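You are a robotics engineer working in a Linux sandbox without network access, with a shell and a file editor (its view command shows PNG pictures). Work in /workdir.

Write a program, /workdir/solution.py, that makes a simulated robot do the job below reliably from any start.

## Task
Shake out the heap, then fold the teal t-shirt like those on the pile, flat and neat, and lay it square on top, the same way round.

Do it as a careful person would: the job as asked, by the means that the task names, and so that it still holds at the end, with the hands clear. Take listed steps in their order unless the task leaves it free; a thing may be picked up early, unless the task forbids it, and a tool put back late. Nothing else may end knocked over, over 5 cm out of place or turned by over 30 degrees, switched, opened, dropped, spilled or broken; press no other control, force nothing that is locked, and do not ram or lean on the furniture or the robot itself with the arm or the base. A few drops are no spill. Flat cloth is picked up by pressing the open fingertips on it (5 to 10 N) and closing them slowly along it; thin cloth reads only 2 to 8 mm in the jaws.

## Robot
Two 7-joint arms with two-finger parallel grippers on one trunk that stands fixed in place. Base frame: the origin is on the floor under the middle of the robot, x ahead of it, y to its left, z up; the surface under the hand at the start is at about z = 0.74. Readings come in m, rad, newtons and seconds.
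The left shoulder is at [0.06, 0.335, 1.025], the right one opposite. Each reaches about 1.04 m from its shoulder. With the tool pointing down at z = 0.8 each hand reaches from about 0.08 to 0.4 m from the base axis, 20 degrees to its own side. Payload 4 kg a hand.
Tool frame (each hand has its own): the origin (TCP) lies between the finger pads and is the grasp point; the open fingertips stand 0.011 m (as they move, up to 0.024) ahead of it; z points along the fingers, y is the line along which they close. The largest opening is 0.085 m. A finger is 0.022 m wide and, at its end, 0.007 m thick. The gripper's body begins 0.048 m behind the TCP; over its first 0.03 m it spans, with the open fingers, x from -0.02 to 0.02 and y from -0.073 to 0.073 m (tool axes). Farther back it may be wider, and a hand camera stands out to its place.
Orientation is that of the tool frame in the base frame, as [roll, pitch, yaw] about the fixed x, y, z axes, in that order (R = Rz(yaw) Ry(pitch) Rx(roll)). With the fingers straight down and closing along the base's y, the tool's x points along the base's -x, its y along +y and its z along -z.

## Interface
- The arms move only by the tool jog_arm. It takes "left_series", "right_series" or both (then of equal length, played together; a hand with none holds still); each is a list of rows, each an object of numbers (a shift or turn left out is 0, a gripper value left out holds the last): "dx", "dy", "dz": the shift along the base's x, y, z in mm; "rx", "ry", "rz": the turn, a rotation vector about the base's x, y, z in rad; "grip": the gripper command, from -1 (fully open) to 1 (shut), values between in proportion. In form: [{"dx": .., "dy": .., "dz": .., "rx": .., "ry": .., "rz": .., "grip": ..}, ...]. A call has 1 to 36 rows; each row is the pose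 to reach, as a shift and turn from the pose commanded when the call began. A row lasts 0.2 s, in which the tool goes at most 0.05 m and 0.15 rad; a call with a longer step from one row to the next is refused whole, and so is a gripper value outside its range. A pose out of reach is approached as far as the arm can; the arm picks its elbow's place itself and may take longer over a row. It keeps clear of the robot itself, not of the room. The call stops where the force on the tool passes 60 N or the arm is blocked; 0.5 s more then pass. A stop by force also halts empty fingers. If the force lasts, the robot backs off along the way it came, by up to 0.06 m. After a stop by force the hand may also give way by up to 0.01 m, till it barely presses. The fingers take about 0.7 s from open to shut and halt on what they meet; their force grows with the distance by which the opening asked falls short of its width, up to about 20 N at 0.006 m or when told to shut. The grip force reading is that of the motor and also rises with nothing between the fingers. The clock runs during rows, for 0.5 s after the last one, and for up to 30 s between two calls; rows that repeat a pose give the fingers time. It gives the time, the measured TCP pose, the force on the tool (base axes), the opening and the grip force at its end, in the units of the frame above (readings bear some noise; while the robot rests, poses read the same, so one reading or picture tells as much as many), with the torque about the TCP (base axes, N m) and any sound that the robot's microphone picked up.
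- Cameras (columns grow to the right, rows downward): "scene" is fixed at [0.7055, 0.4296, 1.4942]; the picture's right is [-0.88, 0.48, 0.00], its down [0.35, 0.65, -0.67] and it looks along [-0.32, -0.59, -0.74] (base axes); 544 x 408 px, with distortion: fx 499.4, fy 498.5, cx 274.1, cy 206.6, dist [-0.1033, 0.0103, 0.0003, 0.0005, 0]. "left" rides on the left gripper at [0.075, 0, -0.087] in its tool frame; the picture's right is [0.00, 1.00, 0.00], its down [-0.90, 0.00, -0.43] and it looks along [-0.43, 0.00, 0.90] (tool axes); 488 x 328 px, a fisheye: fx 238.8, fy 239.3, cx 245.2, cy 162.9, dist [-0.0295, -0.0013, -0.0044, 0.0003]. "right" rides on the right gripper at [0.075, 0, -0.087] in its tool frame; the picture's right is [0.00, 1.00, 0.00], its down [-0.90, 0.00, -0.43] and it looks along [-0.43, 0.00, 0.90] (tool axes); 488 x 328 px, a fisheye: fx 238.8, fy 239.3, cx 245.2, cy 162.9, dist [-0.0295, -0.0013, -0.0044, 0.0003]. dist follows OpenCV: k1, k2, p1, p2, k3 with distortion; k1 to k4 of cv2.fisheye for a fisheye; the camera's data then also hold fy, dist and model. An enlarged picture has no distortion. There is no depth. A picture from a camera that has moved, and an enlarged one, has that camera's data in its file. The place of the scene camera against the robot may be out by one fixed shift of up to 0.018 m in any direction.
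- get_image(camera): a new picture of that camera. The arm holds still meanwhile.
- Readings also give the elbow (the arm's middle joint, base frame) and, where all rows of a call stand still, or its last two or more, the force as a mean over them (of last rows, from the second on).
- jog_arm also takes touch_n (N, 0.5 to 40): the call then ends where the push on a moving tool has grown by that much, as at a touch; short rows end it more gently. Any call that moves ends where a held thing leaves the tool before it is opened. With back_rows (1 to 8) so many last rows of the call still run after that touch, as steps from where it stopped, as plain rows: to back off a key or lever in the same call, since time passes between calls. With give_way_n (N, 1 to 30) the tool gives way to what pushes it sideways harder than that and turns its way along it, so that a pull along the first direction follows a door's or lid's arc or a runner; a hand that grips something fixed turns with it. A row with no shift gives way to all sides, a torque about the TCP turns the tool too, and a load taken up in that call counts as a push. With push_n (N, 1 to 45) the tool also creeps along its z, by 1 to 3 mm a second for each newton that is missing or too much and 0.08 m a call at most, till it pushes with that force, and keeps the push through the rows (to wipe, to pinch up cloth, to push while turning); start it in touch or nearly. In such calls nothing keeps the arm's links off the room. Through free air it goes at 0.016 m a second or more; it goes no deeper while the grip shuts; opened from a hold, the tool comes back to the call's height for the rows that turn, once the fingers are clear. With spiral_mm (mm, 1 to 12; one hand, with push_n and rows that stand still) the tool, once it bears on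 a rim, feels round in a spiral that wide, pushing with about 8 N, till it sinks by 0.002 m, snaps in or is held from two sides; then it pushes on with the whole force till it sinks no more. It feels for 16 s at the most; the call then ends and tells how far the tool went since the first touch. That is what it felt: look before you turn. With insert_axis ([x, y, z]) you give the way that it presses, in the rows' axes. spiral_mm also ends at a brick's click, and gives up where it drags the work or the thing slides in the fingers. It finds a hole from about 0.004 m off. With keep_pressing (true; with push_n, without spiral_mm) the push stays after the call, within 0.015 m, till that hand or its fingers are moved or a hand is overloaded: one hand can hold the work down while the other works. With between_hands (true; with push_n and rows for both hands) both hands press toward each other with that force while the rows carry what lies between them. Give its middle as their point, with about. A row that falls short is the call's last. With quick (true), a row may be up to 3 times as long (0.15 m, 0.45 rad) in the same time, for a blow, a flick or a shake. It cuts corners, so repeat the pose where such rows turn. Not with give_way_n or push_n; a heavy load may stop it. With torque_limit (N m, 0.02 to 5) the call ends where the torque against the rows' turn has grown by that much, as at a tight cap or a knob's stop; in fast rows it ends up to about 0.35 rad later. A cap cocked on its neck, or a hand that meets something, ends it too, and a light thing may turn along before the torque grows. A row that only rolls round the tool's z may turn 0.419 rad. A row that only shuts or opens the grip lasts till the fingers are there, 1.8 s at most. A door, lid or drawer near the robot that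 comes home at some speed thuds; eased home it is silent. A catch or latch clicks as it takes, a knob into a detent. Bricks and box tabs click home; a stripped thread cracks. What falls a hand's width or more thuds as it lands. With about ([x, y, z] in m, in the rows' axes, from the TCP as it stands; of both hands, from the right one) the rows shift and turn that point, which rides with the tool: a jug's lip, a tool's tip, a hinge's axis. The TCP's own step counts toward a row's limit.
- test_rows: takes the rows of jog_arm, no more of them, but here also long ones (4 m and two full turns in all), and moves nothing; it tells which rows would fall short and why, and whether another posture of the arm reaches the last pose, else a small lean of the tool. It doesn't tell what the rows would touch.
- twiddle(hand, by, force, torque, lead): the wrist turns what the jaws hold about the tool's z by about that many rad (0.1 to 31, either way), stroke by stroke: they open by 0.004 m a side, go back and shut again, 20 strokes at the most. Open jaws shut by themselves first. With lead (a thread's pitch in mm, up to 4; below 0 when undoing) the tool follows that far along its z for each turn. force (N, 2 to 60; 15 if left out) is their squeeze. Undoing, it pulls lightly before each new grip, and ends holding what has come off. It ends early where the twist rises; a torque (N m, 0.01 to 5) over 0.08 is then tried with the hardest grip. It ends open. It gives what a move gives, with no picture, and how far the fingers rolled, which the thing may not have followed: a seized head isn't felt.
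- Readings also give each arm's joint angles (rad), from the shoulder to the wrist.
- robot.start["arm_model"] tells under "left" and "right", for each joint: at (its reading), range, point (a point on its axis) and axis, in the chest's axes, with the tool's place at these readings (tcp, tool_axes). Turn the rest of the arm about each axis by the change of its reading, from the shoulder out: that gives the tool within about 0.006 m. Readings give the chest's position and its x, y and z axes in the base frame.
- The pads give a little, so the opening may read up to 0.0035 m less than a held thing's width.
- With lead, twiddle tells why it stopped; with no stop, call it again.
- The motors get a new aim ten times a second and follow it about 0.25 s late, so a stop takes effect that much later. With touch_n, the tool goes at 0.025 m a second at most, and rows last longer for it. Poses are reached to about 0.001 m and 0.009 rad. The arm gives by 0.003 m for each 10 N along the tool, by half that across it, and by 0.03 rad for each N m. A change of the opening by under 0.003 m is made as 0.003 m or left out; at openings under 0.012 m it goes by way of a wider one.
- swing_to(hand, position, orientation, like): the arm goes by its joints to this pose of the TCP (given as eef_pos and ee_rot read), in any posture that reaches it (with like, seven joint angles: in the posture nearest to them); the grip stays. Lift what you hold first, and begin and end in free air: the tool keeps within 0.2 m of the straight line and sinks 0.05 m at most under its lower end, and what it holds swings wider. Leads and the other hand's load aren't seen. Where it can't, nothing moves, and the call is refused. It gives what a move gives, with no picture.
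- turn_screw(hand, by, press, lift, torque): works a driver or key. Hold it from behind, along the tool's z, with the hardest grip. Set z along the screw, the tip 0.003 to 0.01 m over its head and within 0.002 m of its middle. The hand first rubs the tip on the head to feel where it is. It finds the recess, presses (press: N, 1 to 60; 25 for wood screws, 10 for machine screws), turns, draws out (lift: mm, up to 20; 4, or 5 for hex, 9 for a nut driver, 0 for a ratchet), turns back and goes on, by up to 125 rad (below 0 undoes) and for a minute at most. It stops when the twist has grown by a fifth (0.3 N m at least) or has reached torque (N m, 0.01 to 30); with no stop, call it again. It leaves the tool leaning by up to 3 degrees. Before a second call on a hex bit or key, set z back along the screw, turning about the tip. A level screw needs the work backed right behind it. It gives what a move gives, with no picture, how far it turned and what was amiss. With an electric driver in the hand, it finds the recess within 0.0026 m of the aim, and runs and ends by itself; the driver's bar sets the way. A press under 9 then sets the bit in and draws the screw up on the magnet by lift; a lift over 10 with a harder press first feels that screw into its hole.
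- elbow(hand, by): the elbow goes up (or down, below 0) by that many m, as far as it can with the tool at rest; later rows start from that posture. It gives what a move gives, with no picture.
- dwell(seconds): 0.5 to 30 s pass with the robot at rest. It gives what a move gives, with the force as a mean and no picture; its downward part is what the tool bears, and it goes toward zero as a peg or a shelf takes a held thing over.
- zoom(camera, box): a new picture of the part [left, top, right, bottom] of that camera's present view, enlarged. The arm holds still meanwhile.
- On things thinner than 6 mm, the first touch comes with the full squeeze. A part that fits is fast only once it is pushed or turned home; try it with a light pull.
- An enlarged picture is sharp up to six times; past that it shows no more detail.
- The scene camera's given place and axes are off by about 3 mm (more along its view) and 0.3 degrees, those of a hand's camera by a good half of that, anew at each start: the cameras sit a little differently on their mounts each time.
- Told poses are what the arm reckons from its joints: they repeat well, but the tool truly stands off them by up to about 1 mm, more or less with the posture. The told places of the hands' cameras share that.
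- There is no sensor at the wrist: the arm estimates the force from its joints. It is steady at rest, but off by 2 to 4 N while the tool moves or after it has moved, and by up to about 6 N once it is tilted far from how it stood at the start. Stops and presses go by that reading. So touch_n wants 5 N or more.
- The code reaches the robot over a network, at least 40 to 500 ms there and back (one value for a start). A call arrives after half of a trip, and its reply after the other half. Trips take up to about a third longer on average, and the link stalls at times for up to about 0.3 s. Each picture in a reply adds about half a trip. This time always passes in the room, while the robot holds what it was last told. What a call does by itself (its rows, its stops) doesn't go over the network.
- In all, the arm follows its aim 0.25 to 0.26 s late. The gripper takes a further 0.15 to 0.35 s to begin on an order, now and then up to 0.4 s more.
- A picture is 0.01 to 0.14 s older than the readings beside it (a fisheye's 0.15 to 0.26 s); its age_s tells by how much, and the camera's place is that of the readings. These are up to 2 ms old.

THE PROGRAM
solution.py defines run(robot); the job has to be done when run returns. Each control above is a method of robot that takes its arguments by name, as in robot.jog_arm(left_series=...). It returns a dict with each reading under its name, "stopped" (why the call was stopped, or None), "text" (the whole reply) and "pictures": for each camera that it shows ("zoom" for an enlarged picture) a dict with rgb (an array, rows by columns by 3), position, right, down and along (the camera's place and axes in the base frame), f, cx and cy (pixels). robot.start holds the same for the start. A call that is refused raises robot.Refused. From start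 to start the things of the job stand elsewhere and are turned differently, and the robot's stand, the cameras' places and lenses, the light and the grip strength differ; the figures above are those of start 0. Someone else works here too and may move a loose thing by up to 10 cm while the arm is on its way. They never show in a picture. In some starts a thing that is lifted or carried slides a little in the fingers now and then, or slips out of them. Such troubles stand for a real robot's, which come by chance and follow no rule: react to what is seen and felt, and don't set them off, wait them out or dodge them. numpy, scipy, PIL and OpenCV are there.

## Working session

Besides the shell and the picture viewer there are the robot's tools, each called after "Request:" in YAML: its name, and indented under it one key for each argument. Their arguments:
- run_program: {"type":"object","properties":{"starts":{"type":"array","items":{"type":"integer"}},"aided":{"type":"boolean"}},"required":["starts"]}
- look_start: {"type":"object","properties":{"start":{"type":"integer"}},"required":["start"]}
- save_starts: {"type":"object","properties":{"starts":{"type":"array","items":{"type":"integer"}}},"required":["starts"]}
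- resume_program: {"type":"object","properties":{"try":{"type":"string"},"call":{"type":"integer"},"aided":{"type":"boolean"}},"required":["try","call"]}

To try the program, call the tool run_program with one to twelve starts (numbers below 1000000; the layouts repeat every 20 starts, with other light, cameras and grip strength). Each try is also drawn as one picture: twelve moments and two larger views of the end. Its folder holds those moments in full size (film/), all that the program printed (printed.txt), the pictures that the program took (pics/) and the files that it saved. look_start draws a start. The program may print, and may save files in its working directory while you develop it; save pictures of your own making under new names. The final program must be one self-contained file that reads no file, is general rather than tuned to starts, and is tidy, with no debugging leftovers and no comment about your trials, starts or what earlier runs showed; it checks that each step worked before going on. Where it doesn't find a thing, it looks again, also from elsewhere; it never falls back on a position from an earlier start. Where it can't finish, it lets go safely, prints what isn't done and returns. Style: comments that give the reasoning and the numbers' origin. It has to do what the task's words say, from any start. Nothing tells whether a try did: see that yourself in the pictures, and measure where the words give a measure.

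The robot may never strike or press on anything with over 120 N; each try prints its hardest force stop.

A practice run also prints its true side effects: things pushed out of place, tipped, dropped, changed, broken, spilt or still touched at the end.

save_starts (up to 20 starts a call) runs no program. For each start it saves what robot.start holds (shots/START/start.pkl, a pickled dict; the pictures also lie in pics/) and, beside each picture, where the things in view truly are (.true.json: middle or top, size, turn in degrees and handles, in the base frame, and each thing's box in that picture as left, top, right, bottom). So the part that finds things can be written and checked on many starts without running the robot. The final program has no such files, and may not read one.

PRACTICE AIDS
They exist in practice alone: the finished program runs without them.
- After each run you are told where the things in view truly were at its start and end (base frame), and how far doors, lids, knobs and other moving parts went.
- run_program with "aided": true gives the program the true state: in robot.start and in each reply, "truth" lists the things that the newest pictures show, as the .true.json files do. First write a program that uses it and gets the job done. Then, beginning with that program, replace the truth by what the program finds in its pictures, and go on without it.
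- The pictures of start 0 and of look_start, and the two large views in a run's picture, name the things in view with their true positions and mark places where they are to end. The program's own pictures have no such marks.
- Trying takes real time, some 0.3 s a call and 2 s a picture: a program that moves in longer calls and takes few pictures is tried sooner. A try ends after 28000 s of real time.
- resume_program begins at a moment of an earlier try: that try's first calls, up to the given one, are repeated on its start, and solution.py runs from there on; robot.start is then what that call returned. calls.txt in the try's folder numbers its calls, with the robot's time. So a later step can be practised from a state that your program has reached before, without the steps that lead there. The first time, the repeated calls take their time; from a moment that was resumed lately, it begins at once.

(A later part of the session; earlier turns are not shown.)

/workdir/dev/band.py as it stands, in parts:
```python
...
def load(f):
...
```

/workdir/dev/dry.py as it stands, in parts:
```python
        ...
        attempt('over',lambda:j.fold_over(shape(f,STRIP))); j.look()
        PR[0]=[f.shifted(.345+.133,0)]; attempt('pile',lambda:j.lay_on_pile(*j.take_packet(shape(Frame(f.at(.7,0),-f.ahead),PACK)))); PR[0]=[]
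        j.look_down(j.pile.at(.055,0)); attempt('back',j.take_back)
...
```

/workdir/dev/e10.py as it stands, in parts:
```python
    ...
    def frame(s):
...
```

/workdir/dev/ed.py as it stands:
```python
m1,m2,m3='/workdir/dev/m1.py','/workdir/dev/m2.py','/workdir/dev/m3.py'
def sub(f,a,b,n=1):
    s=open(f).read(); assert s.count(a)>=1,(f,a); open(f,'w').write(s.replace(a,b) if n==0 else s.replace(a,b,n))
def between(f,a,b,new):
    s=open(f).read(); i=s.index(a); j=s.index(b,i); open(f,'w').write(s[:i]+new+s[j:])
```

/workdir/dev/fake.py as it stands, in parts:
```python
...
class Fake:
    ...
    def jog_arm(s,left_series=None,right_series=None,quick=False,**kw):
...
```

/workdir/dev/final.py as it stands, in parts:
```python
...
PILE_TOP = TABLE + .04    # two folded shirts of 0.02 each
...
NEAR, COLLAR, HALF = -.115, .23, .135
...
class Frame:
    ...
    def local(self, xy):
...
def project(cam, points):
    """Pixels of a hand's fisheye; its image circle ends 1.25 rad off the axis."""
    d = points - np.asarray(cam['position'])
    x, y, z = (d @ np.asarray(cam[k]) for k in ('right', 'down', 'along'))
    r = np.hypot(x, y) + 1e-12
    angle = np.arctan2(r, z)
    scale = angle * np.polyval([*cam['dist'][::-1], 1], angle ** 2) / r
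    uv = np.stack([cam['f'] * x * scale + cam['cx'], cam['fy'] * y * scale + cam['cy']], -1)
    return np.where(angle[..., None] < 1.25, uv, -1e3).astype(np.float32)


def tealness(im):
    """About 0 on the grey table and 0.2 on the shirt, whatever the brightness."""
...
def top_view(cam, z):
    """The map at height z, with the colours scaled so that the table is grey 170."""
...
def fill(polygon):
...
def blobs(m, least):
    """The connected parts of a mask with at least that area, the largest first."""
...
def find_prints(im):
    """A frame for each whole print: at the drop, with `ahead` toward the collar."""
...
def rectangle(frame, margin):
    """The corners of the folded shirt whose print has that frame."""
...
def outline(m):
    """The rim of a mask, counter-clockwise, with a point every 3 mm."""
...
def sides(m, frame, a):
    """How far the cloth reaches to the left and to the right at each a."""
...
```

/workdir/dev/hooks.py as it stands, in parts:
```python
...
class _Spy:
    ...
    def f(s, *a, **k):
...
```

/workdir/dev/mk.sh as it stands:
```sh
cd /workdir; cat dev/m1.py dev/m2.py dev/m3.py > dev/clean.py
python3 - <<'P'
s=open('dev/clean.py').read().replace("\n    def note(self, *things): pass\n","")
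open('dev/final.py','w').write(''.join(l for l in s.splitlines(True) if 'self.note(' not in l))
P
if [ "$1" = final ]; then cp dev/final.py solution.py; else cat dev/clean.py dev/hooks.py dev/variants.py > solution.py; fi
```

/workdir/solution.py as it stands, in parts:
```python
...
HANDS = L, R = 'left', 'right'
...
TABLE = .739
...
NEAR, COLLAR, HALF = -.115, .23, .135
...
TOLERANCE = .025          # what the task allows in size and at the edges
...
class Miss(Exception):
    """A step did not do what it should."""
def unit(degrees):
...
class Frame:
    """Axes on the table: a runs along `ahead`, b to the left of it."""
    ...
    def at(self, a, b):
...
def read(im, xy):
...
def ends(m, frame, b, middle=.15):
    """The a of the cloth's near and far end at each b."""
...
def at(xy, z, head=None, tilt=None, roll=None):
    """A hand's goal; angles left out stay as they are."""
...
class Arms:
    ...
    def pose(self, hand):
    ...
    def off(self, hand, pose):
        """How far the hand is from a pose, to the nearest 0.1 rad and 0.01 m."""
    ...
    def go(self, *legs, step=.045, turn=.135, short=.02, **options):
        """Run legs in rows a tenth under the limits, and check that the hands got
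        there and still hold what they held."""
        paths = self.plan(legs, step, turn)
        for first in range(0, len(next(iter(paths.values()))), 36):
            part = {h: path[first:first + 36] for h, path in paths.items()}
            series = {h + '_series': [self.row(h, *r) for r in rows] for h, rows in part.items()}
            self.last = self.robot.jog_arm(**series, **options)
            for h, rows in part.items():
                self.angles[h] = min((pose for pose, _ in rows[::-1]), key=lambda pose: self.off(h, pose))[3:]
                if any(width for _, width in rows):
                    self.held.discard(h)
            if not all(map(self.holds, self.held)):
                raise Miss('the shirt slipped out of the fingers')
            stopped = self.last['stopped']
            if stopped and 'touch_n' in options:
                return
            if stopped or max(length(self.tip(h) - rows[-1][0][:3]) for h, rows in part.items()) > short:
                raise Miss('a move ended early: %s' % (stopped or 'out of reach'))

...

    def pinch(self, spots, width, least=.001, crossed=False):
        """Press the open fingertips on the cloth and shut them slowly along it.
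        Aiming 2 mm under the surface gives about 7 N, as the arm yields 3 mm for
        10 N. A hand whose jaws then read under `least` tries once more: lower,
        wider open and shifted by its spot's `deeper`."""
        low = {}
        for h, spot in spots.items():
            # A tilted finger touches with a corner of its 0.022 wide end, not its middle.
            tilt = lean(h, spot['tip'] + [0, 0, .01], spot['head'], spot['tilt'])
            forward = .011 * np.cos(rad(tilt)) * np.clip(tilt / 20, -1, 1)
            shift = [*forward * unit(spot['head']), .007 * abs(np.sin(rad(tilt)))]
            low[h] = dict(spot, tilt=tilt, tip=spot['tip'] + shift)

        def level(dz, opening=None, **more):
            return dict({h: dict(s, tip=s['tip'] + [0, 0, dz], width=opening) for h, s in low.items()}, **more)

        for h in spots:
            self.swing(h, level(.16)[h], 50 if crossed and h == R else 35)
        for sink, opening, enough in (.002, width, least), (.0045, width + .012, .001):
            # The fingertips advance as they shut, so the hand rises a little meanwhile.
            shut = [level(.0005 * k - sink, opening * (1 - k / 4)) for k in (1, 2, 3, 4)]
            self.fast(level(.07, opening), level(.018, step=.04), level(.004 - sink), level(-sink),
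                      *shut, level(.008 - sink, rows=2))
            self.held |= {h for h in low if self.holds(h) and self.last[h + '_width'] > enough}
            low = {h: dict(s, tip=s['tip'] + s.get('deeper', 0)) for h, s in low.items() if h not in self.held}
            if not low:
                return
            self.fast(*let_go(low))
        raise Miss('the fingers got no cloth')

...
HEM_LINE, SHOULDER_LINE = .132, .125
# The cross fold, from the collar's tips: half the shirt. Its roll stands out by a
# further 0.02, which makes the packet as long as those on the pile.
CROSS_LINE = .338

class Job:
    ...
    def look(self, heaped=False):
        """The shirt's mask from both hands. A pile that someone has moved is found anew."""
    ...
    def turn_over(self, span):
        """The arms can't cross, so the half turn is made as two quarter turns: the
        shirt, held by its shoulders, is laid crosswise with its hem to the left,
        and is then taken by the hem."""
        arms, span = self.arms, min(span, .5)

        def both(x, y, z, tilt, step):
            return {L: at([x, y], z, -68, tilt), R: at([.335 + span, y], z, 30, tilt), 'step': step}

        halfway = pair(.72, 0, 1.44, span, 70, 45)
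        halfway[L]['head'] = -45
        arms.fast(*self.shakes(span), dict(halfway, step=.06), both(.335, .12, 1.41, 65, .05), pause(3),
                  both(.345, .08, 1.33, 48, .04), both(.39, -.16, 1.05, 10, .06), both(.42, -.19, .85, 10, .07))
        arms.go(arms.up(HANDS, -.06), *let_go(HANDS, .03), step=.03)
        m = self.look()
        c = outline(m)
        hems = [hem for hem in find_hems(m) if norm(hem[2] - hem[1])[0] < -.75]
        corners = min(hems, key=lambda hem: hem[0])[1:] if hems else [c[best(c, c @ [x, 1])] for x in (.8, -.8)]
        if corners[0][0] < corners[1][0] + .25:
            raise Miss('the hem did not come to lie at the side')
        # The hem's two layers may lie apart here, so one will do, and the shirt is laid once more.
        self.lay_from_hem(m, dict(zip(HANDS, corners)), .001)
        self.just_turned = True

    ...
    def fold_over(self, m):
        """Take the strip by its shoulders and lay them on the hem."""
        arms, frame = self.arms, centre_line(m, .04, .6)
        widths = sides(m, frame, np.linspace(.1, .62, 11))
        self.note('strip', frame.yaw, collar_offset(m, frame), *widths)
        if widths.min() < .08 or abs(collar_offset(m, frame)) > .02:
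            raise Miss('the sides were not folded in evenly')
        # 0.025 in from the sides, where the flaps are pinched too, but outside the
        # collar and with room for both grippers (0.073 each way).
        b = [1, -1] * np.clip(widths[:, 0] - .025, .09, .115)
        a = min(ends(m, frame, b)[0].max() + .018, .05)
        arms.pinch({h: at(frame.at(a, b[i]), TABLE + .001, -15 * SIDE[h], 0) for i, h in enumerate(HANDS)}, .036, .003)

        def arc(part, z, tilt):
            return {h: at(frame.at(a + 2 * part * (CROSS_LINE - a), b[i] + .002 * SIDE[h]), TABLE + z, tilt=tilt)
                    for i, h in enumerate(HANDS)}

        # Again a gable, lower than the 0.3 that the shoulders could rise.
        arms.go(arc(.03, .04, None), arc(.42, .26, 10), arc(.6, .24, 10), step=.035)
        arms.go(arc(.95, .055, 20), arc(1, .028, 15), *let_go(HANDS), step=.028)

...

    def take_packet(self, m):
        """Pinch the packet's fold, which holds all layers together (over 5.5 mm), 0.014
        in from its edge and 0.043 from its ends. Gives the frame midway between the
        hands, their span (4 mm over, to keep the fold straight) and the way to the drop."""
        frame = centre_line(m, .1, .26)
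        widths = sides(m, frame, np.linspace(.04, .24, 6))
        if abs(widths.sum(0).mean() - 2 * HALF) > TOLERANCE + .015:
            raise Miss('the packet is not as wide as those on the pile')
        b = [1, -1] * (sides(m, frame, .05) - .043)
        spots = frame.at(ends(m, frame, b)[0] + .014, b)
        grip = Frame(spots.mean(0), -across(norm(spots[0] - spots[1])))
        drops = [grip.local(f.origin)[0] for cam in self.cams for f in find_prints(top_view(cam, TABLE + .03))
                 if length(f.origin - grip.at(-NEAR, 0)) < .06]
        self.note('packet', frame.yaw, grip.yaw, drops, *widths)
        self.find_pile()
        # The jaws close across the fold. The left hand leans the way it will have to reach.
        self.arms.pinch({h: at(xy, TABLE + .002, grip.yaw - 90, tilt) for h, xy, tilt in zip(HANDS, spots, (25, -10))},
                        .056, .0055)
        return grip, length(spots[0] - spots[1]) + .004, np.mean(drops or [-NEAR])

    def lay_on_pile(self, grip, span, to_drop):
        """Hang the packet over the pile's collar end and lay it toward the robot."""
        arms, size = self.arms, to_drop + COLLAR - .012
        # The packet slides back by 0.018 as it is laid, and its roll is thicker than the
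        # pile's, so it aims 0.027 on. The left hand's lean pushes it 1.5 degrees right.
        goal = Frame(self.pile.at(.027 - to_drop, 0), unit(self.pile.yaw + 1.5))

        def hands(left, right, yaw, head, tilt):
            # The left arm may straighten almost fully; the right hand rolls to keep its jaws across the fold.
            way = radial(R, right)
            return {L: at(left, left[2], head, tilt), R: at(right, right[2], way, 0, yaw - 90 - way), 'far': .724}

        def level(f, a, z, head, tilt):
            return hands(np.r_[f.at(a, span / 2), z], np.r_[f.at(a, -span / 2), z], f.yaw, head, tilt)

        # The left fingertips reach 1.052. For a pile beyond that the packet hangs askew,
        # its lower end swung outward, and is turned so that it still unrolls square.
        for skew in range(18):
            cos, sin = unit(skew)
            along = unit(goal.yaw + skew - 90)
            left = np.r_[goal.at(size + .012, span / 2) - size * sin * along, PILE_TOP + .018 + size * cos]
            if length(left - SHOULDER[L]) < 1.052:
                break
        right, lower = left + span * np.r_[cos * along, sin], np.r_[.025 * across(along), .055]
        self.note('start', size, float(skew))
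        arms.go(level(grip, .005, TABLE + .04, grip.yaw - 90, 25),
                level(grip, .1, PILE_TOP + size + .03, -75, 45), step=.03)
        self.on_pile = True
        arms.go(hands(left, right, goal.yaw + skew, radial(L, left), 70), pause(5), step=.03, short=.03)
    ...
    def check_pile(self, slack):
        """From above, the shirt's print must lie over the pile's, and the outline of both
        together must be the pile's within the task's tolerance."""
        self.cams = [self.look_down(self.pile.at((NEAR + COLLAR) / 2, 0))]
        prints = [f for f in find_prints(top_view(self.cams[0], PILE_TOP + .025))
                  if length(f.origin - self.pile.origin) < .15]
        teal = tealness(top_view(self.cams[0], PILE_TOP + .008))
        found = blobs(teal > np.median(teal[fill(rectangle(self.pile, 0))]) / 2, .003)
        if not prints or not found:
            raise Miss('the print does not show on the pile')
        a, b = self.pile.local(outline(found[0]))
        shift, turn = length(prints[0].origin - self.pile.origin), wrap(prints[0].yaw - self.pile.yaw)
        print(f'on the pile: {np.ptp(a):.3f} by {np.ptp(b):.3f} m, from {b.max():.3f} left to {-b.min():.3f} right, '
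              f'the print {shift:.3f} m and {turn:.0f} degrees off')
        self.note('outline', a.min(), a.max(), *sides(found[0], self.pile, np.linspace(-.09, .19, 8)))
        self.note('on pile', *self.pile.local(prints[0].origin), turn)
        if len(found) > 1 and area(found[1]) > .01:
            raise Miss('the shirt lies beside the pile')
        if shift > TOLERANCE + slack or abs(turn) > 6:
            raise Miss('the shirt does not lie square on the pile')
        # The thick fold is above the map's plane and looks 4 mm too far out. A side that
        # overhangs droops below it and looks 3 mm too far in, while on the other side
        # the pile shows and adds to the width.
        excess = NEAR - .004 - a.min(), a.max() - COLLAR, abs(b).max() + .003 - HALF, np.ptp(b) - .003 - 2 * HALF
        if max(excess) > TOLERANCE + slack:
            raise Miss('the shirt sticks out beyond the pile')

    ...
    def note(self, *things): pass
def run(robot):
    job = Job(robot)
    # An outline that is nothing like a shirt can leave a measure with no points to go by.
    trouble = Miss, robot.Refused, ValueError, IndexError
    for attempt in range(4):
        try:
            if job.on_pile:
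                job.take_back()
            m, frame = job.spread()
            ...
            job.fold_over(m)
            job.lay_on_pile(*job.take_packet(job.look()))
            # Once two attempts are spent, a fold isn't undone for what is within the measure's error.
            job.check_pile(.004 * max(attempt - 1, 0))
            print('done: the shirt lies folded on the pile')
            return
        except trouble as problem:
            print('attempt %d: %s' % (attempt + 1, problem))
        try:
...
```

```bash
cd /workdir; python3 - <<'P'
exec(open('/workdir/dev/ed.py').read())
# 4
sub(m2,"""            self.last = self.robot.jog_arm(**series, **options)
            for h, rows in part.items():
                self.angles[h] = min((pose for pose, _ in rows[::-1]), key=lambda pose: self.off(h, pose))[3:]
""","""            passed = {h: [pose for pose, _ in rows[::-1]] + [self.pose(h)] for h, rows in part.items()}
            try:
                self.last = self.robot.jog_arm(**series, **options)
            except self.robot.Refused as refusal:
                # A call can also be broken off part way, so the readings are taken anew.
                self.last = dict(self.robot.dwell(seconds=.5), stopped=str(refusal))
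            for h, rows in part.items():
                self.angles[h] = min(passed[h], key=lambda pose: self.off(h, pose))[3:]
""")
# 5
sub(m2,"def pinch(self, spots, width, least=.001, crossed=False):","def pinch(self, spots, width, least=.0018, crossed=False):")
sub(m2,"""        10 N. A hand whose jaws then read under `least` tries once more: lower,
        wider open and shifted by its spot's `deeper`.\"\"\"""","""        10 N. A hand whose jaws then read under `least` (by default a mere edge of one
        layer) tries once more: lower, wider open and shifted by its spot's `deeper`.\"\"\"""")
sub(m3,"dict(zip(HANDS, corners)), .001)","dict(zip(HANDS, corners)), .0018)")
# 3
sub(m3,"""# The cross fold, from the collar's tips: half the shirt. Its roll stands out by a
# further 0.02, which makes the packet as long as those on the pile.
CROSS_LINE = .338""","""# The cross fold, from the middle of the neckline: near half the shirt. Its roll stands
# out by a further 0.02, which makes the packet as long as those on the pile.
CROSS_LINE = .322""")
sub(m3,"""        arms.pinch({h: at(frame.at(a, b[i]), TABLE + .001,""","""        # The neckline keeps its place on the shirt, while the collar's tips may curl.
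        fold = CROSS_LINE + np.clip(ends(m, frame, np.linspace(-.03, .03, 7))[0].mean(), 0, .035)
        arms.pinch({h: at(frame.at(a, b[i]), TABLE + .001,""")
sub(m3,"a + 2 * part * (CROSS_LINE - a)","a + 2 * part * (fold - a)")
sub(m3,"def take_packet(self, m):","def take_packet(self, m, slack):")
sub(m3,"""        self.note('packet', frame.yaw, grip.yaw, drops, *widths)
""","""        self.note('packet', frame.yaw, grip.yaw, drops, *widths)
        # On the pile the drop is 0.115 from the fold. Laying adds an error of its own, hence the margin.
        to_drop = np.mean(drops or [-NEAR])
        if abs(to_drop + NEAR - .001) > TOLERANCE - .007 + 2 * slack:
            raise Miss('the packet is not as long as those on the pile')
""")
sub(m3,"+ .004, np.mean(drops or [-NEAR])","+ .004, to_drop")
sub(m3,"""        # The packet slides back by 0.018 as it is laid, and its roll is thicker than the
        # pile's, so it aims 0.027 on. The left hand's lean pushes it 1.5 degrees right.
        goal = Frame(self.pile.at(.027 - to_drop, 0), unit(self.pile.yaw + 1.5))
""","""        # The packet slides back by 0.018 as it is laid, and its roll is thicker than the
        # pile's, so it aims 0.023 on. An error in its length is shared between both ends.
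        # The left hand's lean pushes it 1.5 degrees to the right.
        goal = Frame(self.pile.at(NEAR + .023 - .7 * (to_drop + NEAR), 0), unit(self.pile.yaw + 1.5))
""")
# 1
sub(m3,"""        # its lower end swung outward, and is turned so that it still unrolls square.
        for skew in range(18):""","""        # its lower end swung outward (the cloth sags back by a third of that), and is
        # turned so that it still unrolls square.
        for skew in range(22):""")
sub(m3,"span / 2) - size * sin * along,","span / 2) - .68 * size * sin * along,")
# 2
sub(m3,"abs(turn) > 6:","abs(turn) > 8:")
sub(m3,"""            job.lay_on_pile(*job.take_packet(job.look()))
            # Once two attempts are spent, a fold isn't undone for what is within the measure's error.
            job.check_pile(.004 * max(attempt - 1, 0))
""","""            # Once two attempts are spent, a fold isn't undone for what is within the measure's error.
            slack = .004 * max(attempt - 1, 0)
            job.lay_on_pile(*job.take_packet(job.look(), slack))
            job.check_pile(slack)
""")
sub('/workdir/dev/dry.py',"unit(2)),PACK","unit(2)),PACK",1) if False else 0
sub('/workdir/dev/dry.py',"-f.ahead),PACK))))","-f.ahead),PACK),.02)))")
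P
echo "    def dwell(s,**k): return s.out()" >> dev/fake.py
sh dev/mk.sh final; awk 'length>120' solution.py; mkdir -p /tmp/w; cd /tmp/w && time python3 /workdir/dev/dry.py uft; grep -n "take_packet" /workdir/dev/hooks.py
```

```text
    ['new', 'look', 'clear'] gap 0.23 low 0.97 q1 [0.1 0. ] [0.1 0. ] [np.float64(2.7), np.float64(2.4)]
hem
    ['lay_again', 'lay_from_hem', 'lay_away'] gap 0.39 low 0.97 q1 [-2.  -2.1] [-0.1 -0.5] [np.float64(0.5), np.float64(0.8)]
    ['lay_again', 'lay_from_hem', 'lay_away'] gap 0.35 low 0.88 q1 [-2.  -2.1] [ 0.3 -0. ] [np.float64(-0.0), np.float64(0.3)]
T
turn
    ['turn_over', 'lay_from_hem', 'lay_away'] gap 0.41 low 0.97 q1 [-1.  -2.4] [-0.  -0.5] [np.float64(1.3), np.float64(1.1)]
    ['turn_over', 'lay_from_hem', 'lay_away'] gap 0.37 low 0.88 q1 [-0.8 -2.4] [ 0.4 -0. ] [np.float64(0.3), np.float64(0.5)]
    ['new', 'look', 'clear'] gap 0.23 low 0.97 q1 [0.1 0. ] [0.1 0. ] [np.float64(2.7), np.float64(2.4)]
hem
    ['lay_again', 'lay_from_hem', 'lay_away'] gap 0.39 low 0.97 q1 [-2.  -2.1] [ 0.1 -0.6] [np.float64(0.4), np.float64(0.9)]
    ['lay_again', 'lay_from_hem', 'lay_away'] gap 0.35 low 0.88 q1 [-2.  -2.1] [ 0.4 -0.1] [np.float64(-0.2), np.float64(0.4)]
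T
turn
    ['turn_over', 'lay_from_hem', 'lay_away'] gap 0.41 low 0.97 q1 [-0.6 -2.4] [ 0.2 -0.6] [np.float64(1.2), np.float64(1.3)]
    ['turn_over', 'lay_from_hem', 'lay_away'] gap 0.37 low 0.88 q1 [-0.6 -2.4] [ 0.5 -0.1] [np.float64(0.1), np.float64(0.6)]
    ['new', 'look', 'clear'] gap 0.23 low 0.97 q1 [0.1 0. ] [0.1 0. ] [np.float64(2.7), np.float64(2.4)]
     flat 1.969 -0.002 [0.037 0.013 0.005 0.016 0.005 0.016 0.038] [0.683 0.682 0.682 0.682 0.682 0.681 0.681] [0.228 0.228] [0.299 0.301]
side 7 right
    swing gap 0.03 ['<lambda>', 'fold_side', 'pinch']
    ['<lambda>', 'fold_side', 'pinch'] gap 0.05 low 0.80 q1 [ 0.7 -0.1] [ 0.8 -0.1] [np.float64(-0.0), np.float64(-0.3)]
     flap 0.084 0.16
    ['attempt', '<lambda>', 'fold_side'] gap 0.08 low 0.78 q1 [-0.2 -0.1] [0.8 0.2] [np.float64(0.8), np.float64(-0.6)]
side 7 left
     flap 0.084 0.118
over
     strip 1.872 0.0 [0.14  0.14  0.14  0.141 0.141 0.141 0.14  0.14  0.14  0.141 0.141] [0.141 0.141 0.141 0.14  0.14  0.14  0.141 0.141 0.141 0.141 0.14 ]
pile
     packet 1.948 1.651 [0.119 0.119] [0.14  0.139 0.139 0.14  0.141 0.139] [0.139 0.14  0.14  0.141 0.14  0.14 ]
     start 0.337 0.0
back
    ['new', 'look', 'clear'] gap 0.23 low 0.97 q1 [0.1 0. ] [0.1 0. ] [np.float64(2.7), np.float64(2.4)]
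side 8 right
    swing gap 0.03 ['<lambda>', 'fold_side', 'pinch']
    ['<lambda>', 'fold_side', 'pinch'] gap 0.05 low 0.80 q1 [ 0.6 -0.1] [ 0.8 -0.1] [np.float64(-0.0), np.float64(-0.3)]
    ['attempt', '<lambda>', 'fold_side'] gap 0.08 low 0.78 q1 [-0.2 -0.1] [0.8 0.2] [np.float64(0.8), np.float64(-0.6)]
side 8 left
over
pile
     start 0.338 0.0
back
    ['new', 'look', 'clear'] gap 0.23 low 0.97 q1 [0.1 0. ] [0.1 0. ] [np.float64(2.7), np.float64(2.4)]
side 12 right
    swing gap 0.03 ['<lambda>', 'fold_side', 'pinch']
    ['<lambda>', 'fold_side', 'pinch'] gap 0.05 low 0.80 q1 [ 0.7 -0.2] [ 0.8 -0.1] [np.float64(0.1), np.float64(-0.3)]
    ['attempt', '<lambda>', 'fold_side'] gap 0.06 low 0.78 q1 [-0.  -0.2] [0.8 0.1] [np.float64(0.8), np.float64(-0.6)]
side 12 left
    ['attempt', '<lambda>', 'fold_side'] gap 0.12 low 0.80 q1 [ 0.1 -0.5] [0.5 0.5] [np.float64(-0.6), np.float64(0.7)]
over
pile
     start 0.338 18.0
back
    ['new', 'look', 'clear'] gap 0.23 low 0.97 q1 [0.1 0. ] [0.1 0. ] [np.float64(2.7), np.float64(2.4)]
side 18 right
    swing gap 0.03 ['<lambda>', 'fold_side', 'pinch']
    ['<lambda>', 'fold_side', 'pinch'] gap 0.05 low 0.80 q1 [ 0.7 -0.2] [ 0.8 -0.1] [np.float64(0.1), np.float64(-0.3)]
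    ['attempt', '<lambda>', 'fold_side'] gap 0.06 low 0.78 q1 [-0.  -0.2] [0.8 0.1] [np.float64(0.8), np.float64(-0.6)]
side 18 left
    ['attempt', '<lambda>', 'fold_side'] gap 0.12 low 0.80 q1 [ 0.1 -0.5] [0.5 0.5] [np.float64(-0.6), np.float64(0.7)]
over
pile
     start 0.338 0.0
back
    ['new', 'look', 'clear'] gap 0.23 low 0.97 q1 [0.1 0. ] [0.1 0. ] [np.float64(2.7), np.float64(2.4)]
side 10 right
    swing gap 0.03 ['<lambda>', 'fold_side', 'pinch']
    ['<lambda>', 'fold_side', 'pinch'] gap 0.05 low 0.80 q1 [ 0.7 -0.2] [ 0.8 -0.1] [np.float64(0.1), np.float64(-0.3)]
    ['attempt', '<lambda>', 'fold_side'] gap 0.06 low 0.78 q1 [-0.  -0.2] [0.8 0.1] [np.float64(0.8), np.float64(-0.6)]
side 10 left
    ['attempt', '<lambda>', 'fold_side'] gap 0.12 low 0.80 q1 [ 0.1 -0.5] [0.5 0.5] [np.float64(-0.6), np.float64(0.7)]
over
pile
     start 0.338 6.0
back
    ['new', 'look', 'clear'] gap 0.23 low 0.97 q1 [0.1 0. ] [0.1 0. ] [np.float64(2.7), np.float64(2.4)]
tuck
   MISS the side did not stay folded in
tuck
   MISS the side did not stay folded in
59:for _n in 'shake_out lay_from_hem turn_over hang_by fold_side fold_over take_packet put_down take_back'.split(): _told(_n)
real	0m19.356s
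user	0m19.250s
sys	0m0.196s
```

```bash
cd /workdir; python3 -m pyflakes solution.py 2>&1 | head; python3 -c "
import ast;ast.parse(open('solution.py').read());print('ok')"; grep -n "note" solution.py; wc solution.py; cp solution.py dev/final_v28.py; sed -n '/def fold_over/,/def check_pile/p' solution.py
```

```text
python3.13: No module named pyflakes
ok
 1071  7139 52159 solution.py
    def fold_over(self, m):
        """Take the strip by its shoulders and lay them on the hem."""
        arms, frame = self.arms, centre_line(m, .04, .6)
        widths = sides(m, frame, np.linspace(.1, .62, 11))
        if widths.min() < .08 or abs(collar_offset(m, frame)) > .02:
            raise Miss('the sides were not folded in evenly')
        # 0.025 in from the sides, where the flaps are pinched too, but outside the
        # collar and with room for both grippers (0.073 each way).
        b = [1, -1] * np.clip(widths[:, 0] - .025, .09, .115)
        a = min(ends(m, frame, b)[0].max() + .018, .05)
        # The neckline keeps its place on the shirt, while the collar's tips may curl.
        fold = CROSS_LINE + np.clip(ends(m, frame, np.linspace(-.03, .03, 7))[0].mean(), 0, .035)
        arms.pinch({h: at(frame.at(a, b[i]), TABLE + .001, -15 * SIDE[h], 0) for i, h in enumerate(HANDS)}, .036, .003)

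        def arc(part, z, tilt):
            return {h: at(frame.at(a + 2 * part * (fold - a), b[i] + .002 * SIDE[h]), TABLE + z, tilt=tilt)
                    for i, h in enumerate(HANDS)}

        # Again a gable, lower than the 0.3 that the shoulders could rise.
        arms.go(arc(.03, .04, None), arc(.42, .26, 10), arc(.6, .24, 10), step=.035)
        arms.go(arc(.95, .055, 20), arc(1, .028, 15), *let_go(HANDS), step=.028)

    # ---- stacking

    def take_packet(self, m, slack):
        """Pinch the packet's fold, which holds all layers together (over 5.5 mm), 0.014
        in from its edge and 0.043 from its ends. Gives the frame midway between the
        hands, their span (4 mm over, to keep the fold straight) and the way to the drop."""
        frame = centre_line(m, .1, .26)
        widths = sides(m, frame, np.linspace(.04, .24, 6))
        if abs(widths.sum(0).mean() - 2 * HALF) > TOLERANCE + .015:
            raise Miss('the packet is not as wide as those on the pile')
        b = [1, -1] * (sides(m, frame, .05) - .043)
        spots = frame.at(ends(m, frame, b)[0] + .014, b)
        grip = Frame(spots.mean(0), -across(norm(spots[0] - spots[1])))
        drops = [grip.local(f.origin)[0] for cam in self.cams for f in find_prints(top_view(cam, TABLE + .03))
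                 if length(f.origin - grip.at(-NEAR, 0)) < .06]
        # On the pile the drop is 0.115 from the fold. Laying adds an error of its own, hence the margin.
        to_drop = np.mean(drops or [-NEAR])
        if abs(to_drop + NEAR - .001) > TOLERANCE - .007 + 2 * slack:
            raise Miss('the packet is not as long as those on the pile')
        self.find_pile()
        # The jaws close across the fold. The left hand leans the way it will have to reach.
        self.arms.pinch({h: at(xy, TABLE + .002, grip.yaw - 90, tilt) for h, xy, tilt in zip(HANDS, spots, (25, -10))},
                        .056, .0055)
        return grip, length(spots[0] - spots[1]) + .004, to_drop

    def lay_on_pile(self, grip, span, to_drop):
        """Hang the packet over the pile's collar end and lay it toward the robot."""
        arms, size = self.arms, to_drop + COLLAR - .012
        # The packet slides back by 0.018 as it is laid, and its roll is thicker than the
        # pile's, so it aims 0.023 on. An error in its length is shared between both ends.
        # The left hand's lean pushes it 1.5 degrees to the right.
        goal = Frame(self.pile.at(NEAR + .023 - .7 * (to_drop + NEAR), 0), unit(self.pile.yaw + 1.5))

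        def hands(left, right, yaw, head, tilt):
            # The left arm may straighten almost fully; the right hand rolls to keep its jaws across the fold.
            way = radial(R, right)
            return {L: at(left, left[2], head, tilt), R: at(right, right[2], way, 0, yaw - 90 - way), 'far': .724}

        def level(f, a, z, head, tilt):
            return hands(np.r_[f.at(a, span / 2), z], np.r_[f.at(a, -span / 2), z], f.yaw, head, tilt)

        # The left fingertips reach 1.052. For a pile beyond that the packet hangs askew,
        # its lower end swung outward (the cloth sags back by a third of that), and is
        # turned so that it still unrolls square.
        for skew in range(22):
            cos, sin = unit(skew)
            along = unit(goal.yaw + skew - 90)
            left = np.r_[goal.at(size + .012, span / 2) - .68 * size * sin * along, PILE_TOP + .018 + size * cos]
            if length(left - SHOULDER[L]) < 1.052:
                break
        right, lower = left + span * np.r_[cos * along, sin], np.r_[.025 * across(along), .055]
        arms.go(level(grip, .005, TABLE + .04, grip.yaw - 90, 25),
                level(grip, .1, PILE_TOP + size + .03, -75, 45), step=.03)
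        self.on_pile = True
        arms.go(hands(left, right, goal.yaw + skew, radial(L, left), 70), pause(5), step=.03, short=.03)
        arms.go(hands(left - lower, right - lower, goal.yaw + skew, radial(L, left), 70),
                level(goal, .035, PILE_TOP + .05, -80, 45), level(goal, 0, PILE_TOP + .022, -85, 40),
                *let_go(HANDS), step=.025)
        self.clear()
        arms.swing(L, VIEW[L], 55)

    def check_pile(self, slack):
```

Request:
run_program:
  starts: [201,202,203,204,205,206,207,208,209,210,211,212]

```text
start 201: the program ran to its end; ended at 1459 s after 373 calls; force stops 0; side effects: none; picture: runs/028_start201/film.png
truly, at the start (base frame, m): teal t-shirt middle [0.506, -0.135, 0.793], its own corners (two of the hem, then the upper outer ends) [[0.426, -0.105, 0.742], [0.454, -0.119, 0.742], [0.409, -0.216, 0.751], [0.429, -0.183, 0.748]], the middle of its top edge [0.535, -0.127, 0.836], 11% lying open
truly, at the end (base frame, m): teal t-shirt middle [0.432, -0.647, 0.794], its own corners (two of the hem, then the upper outer ends) [[0.547, -0.559, 0.79], [0.551, -0.685, 0.806], [0.493, -0.726, 0.797], [0.537, -0.625, 0.79]], the middle of its top edge [0.605, -0.617, 0.781], 27% lying open
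on the pile: 0.375 by 0.294 m, from 0.160 left to 0.134 right, the print 0.026 m and 5 degrees off
attempt 1: the shirt does not lie square on the pile
on the pile: 0.369 by 0.284 m, from 0.139 left to 0.145 right, the print 0.010 m and -4 degrees off
done: the shirt lies folded on the pile

start 202: the program ran to its end; ended at 393 s after 95 calls; force stops 0; side effects: none; picture: runs/028_start202/film.png
truly, at the start (base frame, m): teal t-shirt middle [0.498, -0.122, 0.78], its own corners (two of the hem, then the upper outer ends) [[0.372, -0.118, 0.742], [0.519, -0.111, 0.741], [0.4, -0.244, 0.741], [0.419, -0.058, 0.741]], the middle of its top edge [0.633, -0.152, 0.743], 13% lying open
truly, at the end (base frame, m): teal t-shirt middle [0.424, -0.549, 0.794], its own corners (two of the hem, then the upper outer ends) [[0.525, -0.541, 0.797], [0.549, -0.6, 0.789], [0.492, -0.629, 0.788], [0.507, -0.453, 0.794]], the middle of its top edge [0.612, -0.536, 0.781], 28% lying open
on the pile: 0.374 by 0.274 m, from 0.142 left to 0.132 right, the print 0.015 m and 3 degrees off
done: the shirt lies folded on the pile

start 203: the program ran to its end; ended at 364 s after 93 calls; force stops 0; side effects: none; picture: runs/028_start203/film.png
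truly, at the start (base frame, m): teal t-shirt middle [0.494, -0.145, 0.793], its own corners (two of the hem, then the upper outer ends) [[0.574, -0.175, 0.742], [0.546, -0.161, 0.742], [0.591, -0.064, 0.751], [0.571, -0.097, 0.748]], the middle of its top edge [0.465, -0.153, 0.836], 11% lying open
truly, at the end (base frame, m): teal t-shirt middle [0.438, -0.55, 0.793], its own corners (two of the hem, then the upper outer ends) [[0.564, -0.49, 0.794], [0.568, -0.587, 0.798], [0.521, -0.514, 0.789], [0.448, -0.491, 0.795]], the middle of its top edge [0.611, -0.521, 0.781], 27% lying open
on the pile: 0.369 by 0.282 m, from 0.141 left to 0.140 right, the print 0.004 m and -6 degrees off
done: the shirt lies folded on the pile

start 204: the program ran to its end; ended at 389 s after 97 calls; force stops 0; side effects: none; picture: runs/028_start204/film.png
truly, at the start (base frame, m): teal t-shirt middle [0.498, -0.122, 0.78], its own corners (two of the hem, then the upper outer ends) [[0.372, -0.118, 0.742], [0.519, -0.111, 0.741], [0.4, -0.244, 0.741], [0.42, -0.058, 0.741]], the middle of its top edge [0.633, -0.152, 0.743], 13% lying open
truly, at the end (base frame, m): teal t-shirt middle [0.435, -0.543, 0.794], its own corners (two of the hem, then the upper outer ends) [[0.539, -0.481, 0.799], [0.553, -0.59, 0.788], [0.543, -0.575, 0.789], [0.529, -0.473, 0.794]], the middle of its top edge [0.617, -0.544, 0.781], 27% lying open
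on the pile: 0.368 by 0.272 m, from 0.137 left to 0.135 right, the print 0.013 m and 1 degrees off
done: the shirt lies folded on the pile

start 205: the program ran to its end; ended at 607 s after 154 calls; force stops 0; side effects: none; picture: runs/028_start205/film.png
truly, at the start (base frame, m): teal t-shirt middle [0.494, -0.145, 0.793], its own corners (two of the hem, then the upper outer ends) [[0.574, -0.175, 0.742], [0.546, -0.16, 0.742], [0.591, -0.064, 0.751], [0.571, -0.097, 0.748]], the middle of its top edge [0.465, -0.153, 0.836], 11% lying open
truly, at the end (base frame, m): teal t-shirt middle [0.438, -0.552, 0.793], its own corners (two of the hem, then the upper outer ends) [[0.533, -0.503, 0.806], [0.562, -0.61, 0.795], [0.536, -0.573, 0.784], [0.433, -0.54, 0.784]], the middle of its top edge [0.615, -0.522, 0.781], 28% lying open
on the pile: 0.357 by 0.289 m, from 0.142 left to 0.146 right, the print 0.009 m and 3 degrees off
done: the shirt lies folded on the pile

start 206: the program ran to its end; ended at 575 s after 147 calls; force stops 0; side effects: none; picture: runs/028_start206/film.png
truly, at the start (base frame, m): teal t-shirt middle [0.494, -0.145, 0.793], its own corners (two of the hem, then the upper outer ends) [[0.574, -0.175, 0.742], [0.546, -0.16, 0.742], [0.591, -0.064, 0.751], [0.571, -0.097, 0.748]], the middle of its top edge [0.465, -0.153, 0.836], 11% lying open
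truly, at the end (base frame, m): teal t-shirt middle [0.415, -0.585, 0.793], its own corners (two of the hem, then the upper outer ends) [[0.528, -0.577, 0.788], [0.506, -0.664, 0.794], [0.506, -0.65, 0.792], [0.493, -0.519, 0.789]], the middle of its top edge [0.61, -0.597, 0.781], 28% lying open
on the pile: 0.378 by 0.283 m, from 0.136 left to 0.147 right, the print 0.003 m and 4 degrees off
done: the shirt lies folded on the pile

start 207: the program ran to its end; ended at 454 s after 112 calls; force stops 0; side effects: none; picture: runs/028_start207/film.png
truly, at the start (base frame, m): teal t-shirt middle [0.506, -0.135, 0.793], its own corners (two of the hem, then the upper outer ends) [[0.426, -0.105, 0.742], [0.454, -0.119, 0.742], [0.409, -0.216, 0.751], [0.429, -0.183, 0.748]], the middle of its top edge [0.535, -0.127, 0.836], 11% lying open
truly, at the end (base frame, m): teal t-shirt middle [0.44, -0.501, 0.793], its own corners (two of the hem, then the upper outer ends) [[0.57, -0.437, 0.787], [0.565, -0.573, 0.794], [0.519, -0.548, 0.785], [0.479, -0.449, 0.791]], the middle of its top edge [0.619, -0.484, 0.781], 28% lying open
on the pile: 0.363 by 0.278 m, from 0.137 left to 0.141 right, the print 0.008 m and 4 degrees off
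done: the shirt lies folded on the pile

start 208: the program ran to its end; ended at 1832 s after 484 calls; force stops 0; side effects: none; picture: runs/028_start208/film.png
truly, at the start (base frame, m): teal t-shirt middle [0.494, -0.145, 0.793], its own corners (two of the hem, then the upper outer ends) [[0.574, -0.175, 0.742], [0.546, -0.161, 0.742], [0.591, -0.064, 0.751], [0.571, -0.097, 0.748]], the middle of its top edge [0.465, -0.153, 0.836], 11% lying open
truly, at the end (base frame, m): teal t-shirt middle [0.42, -0.495, 0.794], its own corners (two of the hem, then the upper outer ends) [[0.559, -0.434, 0.789], [0.541, -0.539, 0.809], [0.437, -0.53, 0.792], [0.482, -0.418, 0.788]], the middle of its top edge [0.583, -0.442, 0.781], 27% lying open
shaking out anew: a move ended early: stopped in row 6 (right hand): the held thing left the tool; the commanded pose is now the measured one
on the pile: 0.357 by 0.297 m, from 0.134 left to 0.163 right, the print 0.011 m and -1 degrees off
attempt 1: the shirt sticks out beyond the pile
shaking out anew: the shirt did not come loose
shaking out anew: it found no way there; nothing moved
shaking out anew: the shirt slipped out of the fingers
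on the pile: 0.364 by 0.303 m, from 0.140 left to 0.163 right, the print 0.003 m and -5 degrees off
attempt 2: the shirt sticks out beyond the pile
not done: the shirt does not lie neatly folded on the pile

start 209: the program ran to its end; ended at 582 s after 144 calls; force stops 0; side effects: none; picture: runs/028_start209/film.png
truly, at the start (base frame, m): teal t-shirt middle [0.494, -0.145, 0.793], its own corners (two of the hem, then the upper outer ends) [[0.574, -0.175, 0.742], [0.546, -0.16, 0.742], [0.591, -0.064, 0.751], [0.571, -0.097, 0.748]], the middle of its top edge [0.465, -0.153, 0.836], 11% lying open
truly, at the end (base frame, m): teal t-shirt middle [0.44, -0.539, 0.792], its own corners (two of the hem, then the upper outer ends) [[0.548, -0.49, 0.792], [0.552, -0.595, 0.786], [0.537, -0.652, 0.792], [0.537, -0.521, 0.785]], the middle of its top edge [0.634, -0.539, 0.784], 28% lying open
on the pile: 0.373 by 0.276 m, from 0.139 left to 0.136 right, the print 0.017 m and 1 degrees off
done: the shirt lies folded on the pile

start 210: the program ran to its end; ended at 338 s after 81 calls; force stops 0; side effects: none; picture: runs/028_start210/film.png
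truly, at the start (base frame, m): teal t-shirt middle [0.498, -0.122, 0.78], its own corners (two of the hem, then the upper outer ends) [[0.372, -0.118, 0.742], [0.519, -0.111, 0.741], [0.4, -0.244, 0.741], [0.42, -0.058, 0.741]], the middle of its top edge [0.633, -0.152, 0.743], 13% lying open
truly, at the end (base frame, m): teal t-shirt middle [0.436, -0.627, 0.792], its own corners (two of the hem, then the upper outer ends) [[0.56, -0.609, 0.787], [0.551, -0.68, 0.785], [0.541, -0.579, 0.802], [0.517, -0.581, 0.793]], the middle of its top edge [0.619, -0.638, 0.781], 28% lying open
on the pile: 0.373 by 0.289 m, from 0.156 left to 0.133 right, the print 0.011 m and 3 degrees off
done: the shirt lies folded on the pile

start 211: the program ran to its end; ended at 1119 s after 294 calls; force stops 0; side effects: none; picture: runs/028_start211/film.png
truly, at the start (base frame, m): teal t-shirt middle [0.506, -0.135, 0.793], its own corners (two of the hem, then the upper outer ends) [[0.426, -0.105, 0.742], [0.454, -0.119, 0.742], [0.409, -0.216, 0.751], [0.429, -0.183, 0.748]], the middle of its top edge [0.535, -0.127, 0.836], 11% lying open
truly, at the end (base frame, m): teal t-shirt middle [0.425, -0.657, 0.793], its own corners (two of the hem, then the upper outer ends) [[0.537, -0.609, 0.791], [0.543, -0.705, 0.8], [0.535, -0.67, 0.786], [0.501, -0.629, 0.791]], the middle of its top edge [0.604, -0.651, 0.781], 28% lying open
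on the pile: 0.357 by 0.302 m, from 0.150 left to 0.152 right, the print 0.014 m and 1 degrees off
attempt 1: the shirt sticks out beyond the pile
shaking out anew: the shirt did not come loose
on the pile: 0.370 by 0.295 m, from 0.146 left to 0.149 right, the print 0.011 m and 2 degrees off
done: the shirt lies folded on the pile

start 212: the program ran to its end; ended at 2010 s after 529 calls; force stops 0; side effects: none; picture: runs/028_start212/film.png
truly, at the start (base frame, m): teal t-shirt middle [0.494, -0.145, 0.793], its own corners (two of the hem, then the upper outer ends) [[0.574, -0.175, 0.742], [0.546, -0.16, 0.742], [0.591, -0.064, 0.751], [0.571, -0.097, 0.748]], the middle of its top edge [0.465, -0.153, 0.836], 11% lying open
truly, at the end (base frame, m): teal t-shirt middle [0.444, -0.647, 0.795], its own corners (two of the hem, then the upper outer ends) [[0.596, -0.643, 0.786], [0.518, -0.722, 0.806], [0.515, -0.689, 0.795], [0.482, -0.574, 0.796]], the middle of its top edge [0.612, -0.698, 0.781], 26% lying open
on the pile: 0.367 by 0.303 m, from 0.169 left to 0.134 right, the print 0.009 m and -1 degrees off
attempt 1: the shirt sticks out beyond the pile
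attempt 2: the packet is not as long as those on the pile
on the pile: 0.366 by 0.299 m, from 0.165 left to 0.134 right, the print 0.015 m and 4 degrees off
attempt 3: the shirt sticks out beyond the pile
shaking out anew: the shirt did not come loose
shaking out anew: the shirt did not come loose
on the pile: 0.362 by 0.285 m, from 0.152 left to 0.133 right, the print 0.003 m and 2 degrees off
done: the shirt lies folded on the pile
```

```bash
cd /workdir; ls runs/028_start208 runs/028_start208/film; ls runs/028_start208/pics | wc -l; head -30 runs/028_start202/calls.txt | cut -c1-200; cat dev/piles.py
```

```text
runs/028_start208:
calls.txt
film
film.png
pics
printed.txt
solution.py

runs/028_start208/film:
00_0s.png
01_63s.png
02_116s.png
03_191s.png
04_277s.png
05_403s.png
06_628s.png
07_873s.png
08_1147s.png
09_1341s.png
10_1574s.png
11_1832s.png
184
1 1.0 s jog_arm
2 11.7 s swing_to
3 23.1 s swing_to
4 23.3 s get_image
5 23.5 s get_image
6 28.3 s swing_to
7 28.5 s get_image
8 33.6 s swing_to
9 38.0 s jog_arm
10 47.2 s jog_arm
11 47.4 s get_image
12 51.4 s swing_to
13 55.9 s jog_arm
14 58.2 s jog_arm
15 61.8 s swing_to
16 68.9 s jog_arm
17 69.0 s get_image
18 74.0 s swing_to
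19 82.7 s jog_arm
20 86.2 s jog_arm
21 92.8 s jog_arm
22 99.3 s jog_arm
23 103.0 s jog_arm
24 105.4 s jog_arm
25 109.7 s swing_to
26 113.9 s swing_to
27 114.1 s get_image
28 114.3 s get_image
29 119.2 s swing_to
30 123.7 s swing_to
import sys,glob,cv2,numpy as np,re
run=sys.argv[1]; ims=[]
for d in sorted(glob.glob(f'runs/{run}_start*/'),key=lambda d:int(re.findall(r'start(\d+)',d)[0])):
    s=re.findall(r'start(\d+)',d)[0]; log=open(d+'log.txt').read()
    print('==',s,re.findall(r'variant.*',log))
    for l in log.split('\n'):
        if re.match(r'\s+(strip|packet|outline|on pile|start|over|widest)',l): print(l)
    t=re.findall(r'on pile.*\n(.*TRUE.*)',log)
    for x in t: print(x)
    for f in sorted(glob.glob(d+'pile*.png')):
        im=cv2.resize(cv2.imread(f),(390,390),interpolation=cv2.INTER_AREA); cv2.putText(im,s,(4,16),0,.6,(0,0,255),2); ims.append(im)
while len(ims)%4: ims.append(ims[0]*0)
cv2.imwrite('pics/t.png',np.vstack([np.hstack(ims[i:i+4]) for i in range(0,len(ims),4)]))
```

View /workdir/runs/028_start208/film.png

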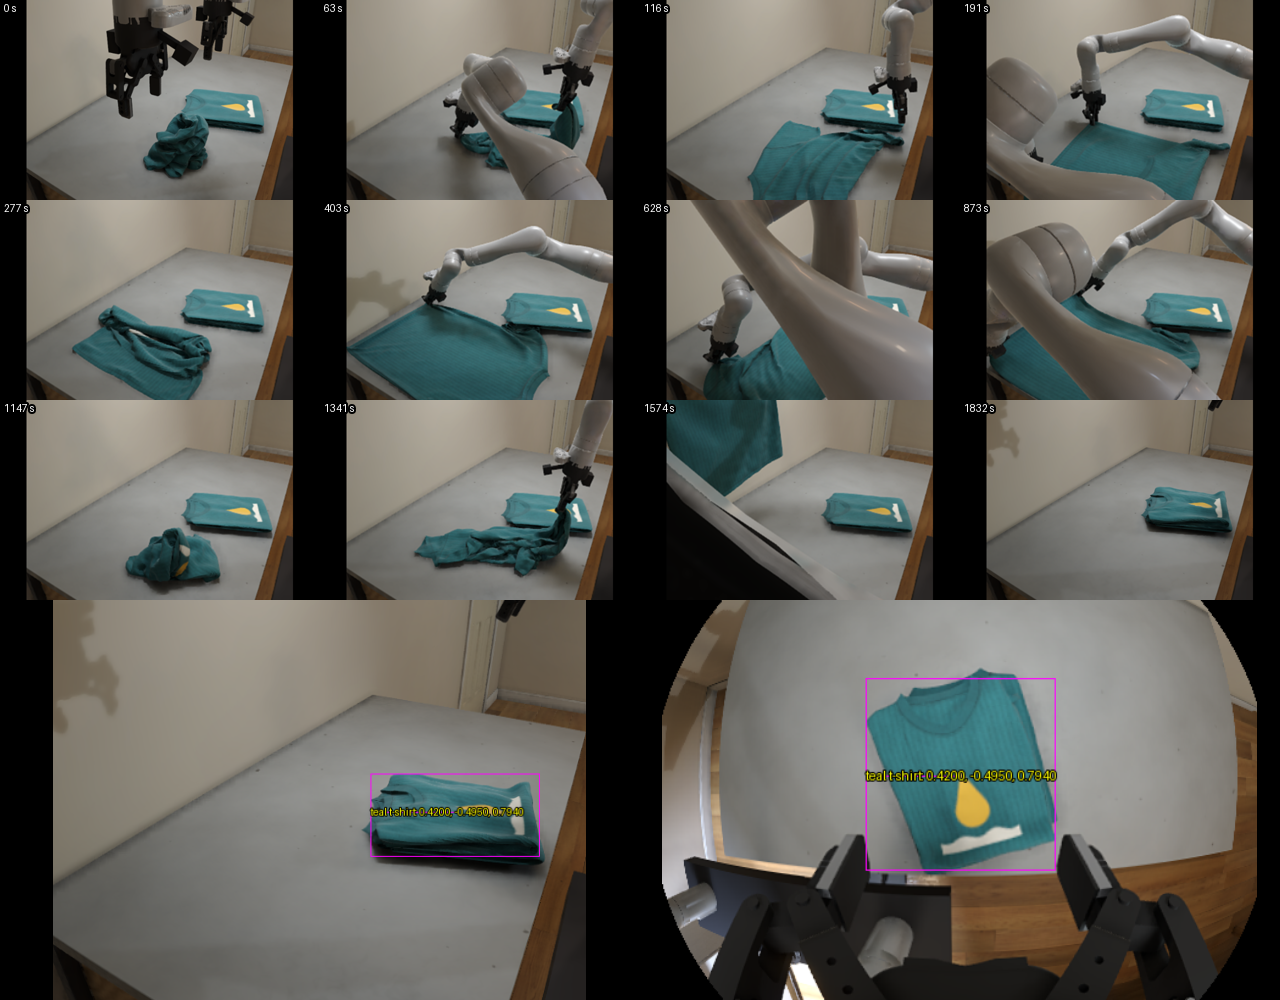

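```bash
cd /workdir; cat > dev/ends.py <<'P'
import glob,json,re,sys,cv2
exec(open('/workdir/dev/final.py').read())
def cam(f):
    c=json.load(open(f)); c['rgb']=cv2.imread(f.replace('.json','.png'))[...,::-1].copy(); return c
ims=[];rej=[]
for d in sorted(glob.glob('/workdir/runs/%s_*'%sys.argv[1])):
    fs=sorted(glob.glob(d+'/pics/*right.json')); down=[f for f in fs if json.load(open(f))['position'][1]<-.35 and json.load(open(f))['position'][2]>1.2]
    out=[]
    for f0,f1 in zip(down,down[1:]):
        if int(f1.split('/')[-1][:3])-int(f0.split('/')[-1][:3])!=1: continue
        pr=find_prints(top_view(cam(f0),PILE_TOP))
        if not pr: continue
        pile=min(pr,key=lambda f:f.origin[1]); c=cam(f1)
        A,B=np.meshgrid(np.arange(.295,-.185,-.0012),np.arange(.24,-.24,-.0012),indexing='ij')
        uv=project(c,np.dstack([pile.at(A,B),np.full_like(A,PILE_TOP+.008)])); im=cv2.remap(c['rgb'],uv[...,0],uv[...,1],cv2.INTER_CUBIC)
        im=np.clip(im*(200/np.median(im[:15].reshape(-1,3),axis=0)),0,255).astype(np.uint8)
        for a in COLLAR,NEAR:
            for b in HALF,-HALF: cv2.drawMarker(im,(int((.24-b)/.0012),int((.295-a)/.0012)),(255,0,0),cv2.MARKER_CROSS,9)
        cv2.putText(im,d[-3:]+' #'+f1.split('/')[-1][:3],(4,16),0,.55,(255,0,0),2); out.append(im[...,::-1])
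        teal=tealness(top_view(c,PILE_TOP+.008)); m=blobs(teal>np.median(teal[fill(rectangle(pile,0))])/2,.003)[0]
        a,b=pile.local(outline(m)); print(d[-3:],f1.split('/')[-1][:3],'pile',pile.origin.round(3),round(pile.yaw),'a',round(a.min()*1e3),round(a.max()*1e3),*(sides(m,pile,np.linspace(-.09,.19,8))*1e3).round().astype(int))
    ims+=out[-1:]; rej+=out[:-1]
for name,l in('t',ims),('t2',rej):
    if not l: continue
    while len(l)%4: l.append(l[0]*0)
    cv2.imwrite('/workdir/pics/%s.png'%name,np.vstack([np.hstack(l[i:i+4]) for i in range(0,len(l),4)]))
P
python3 dev/ends.py 028
```

```text
(no output)
```

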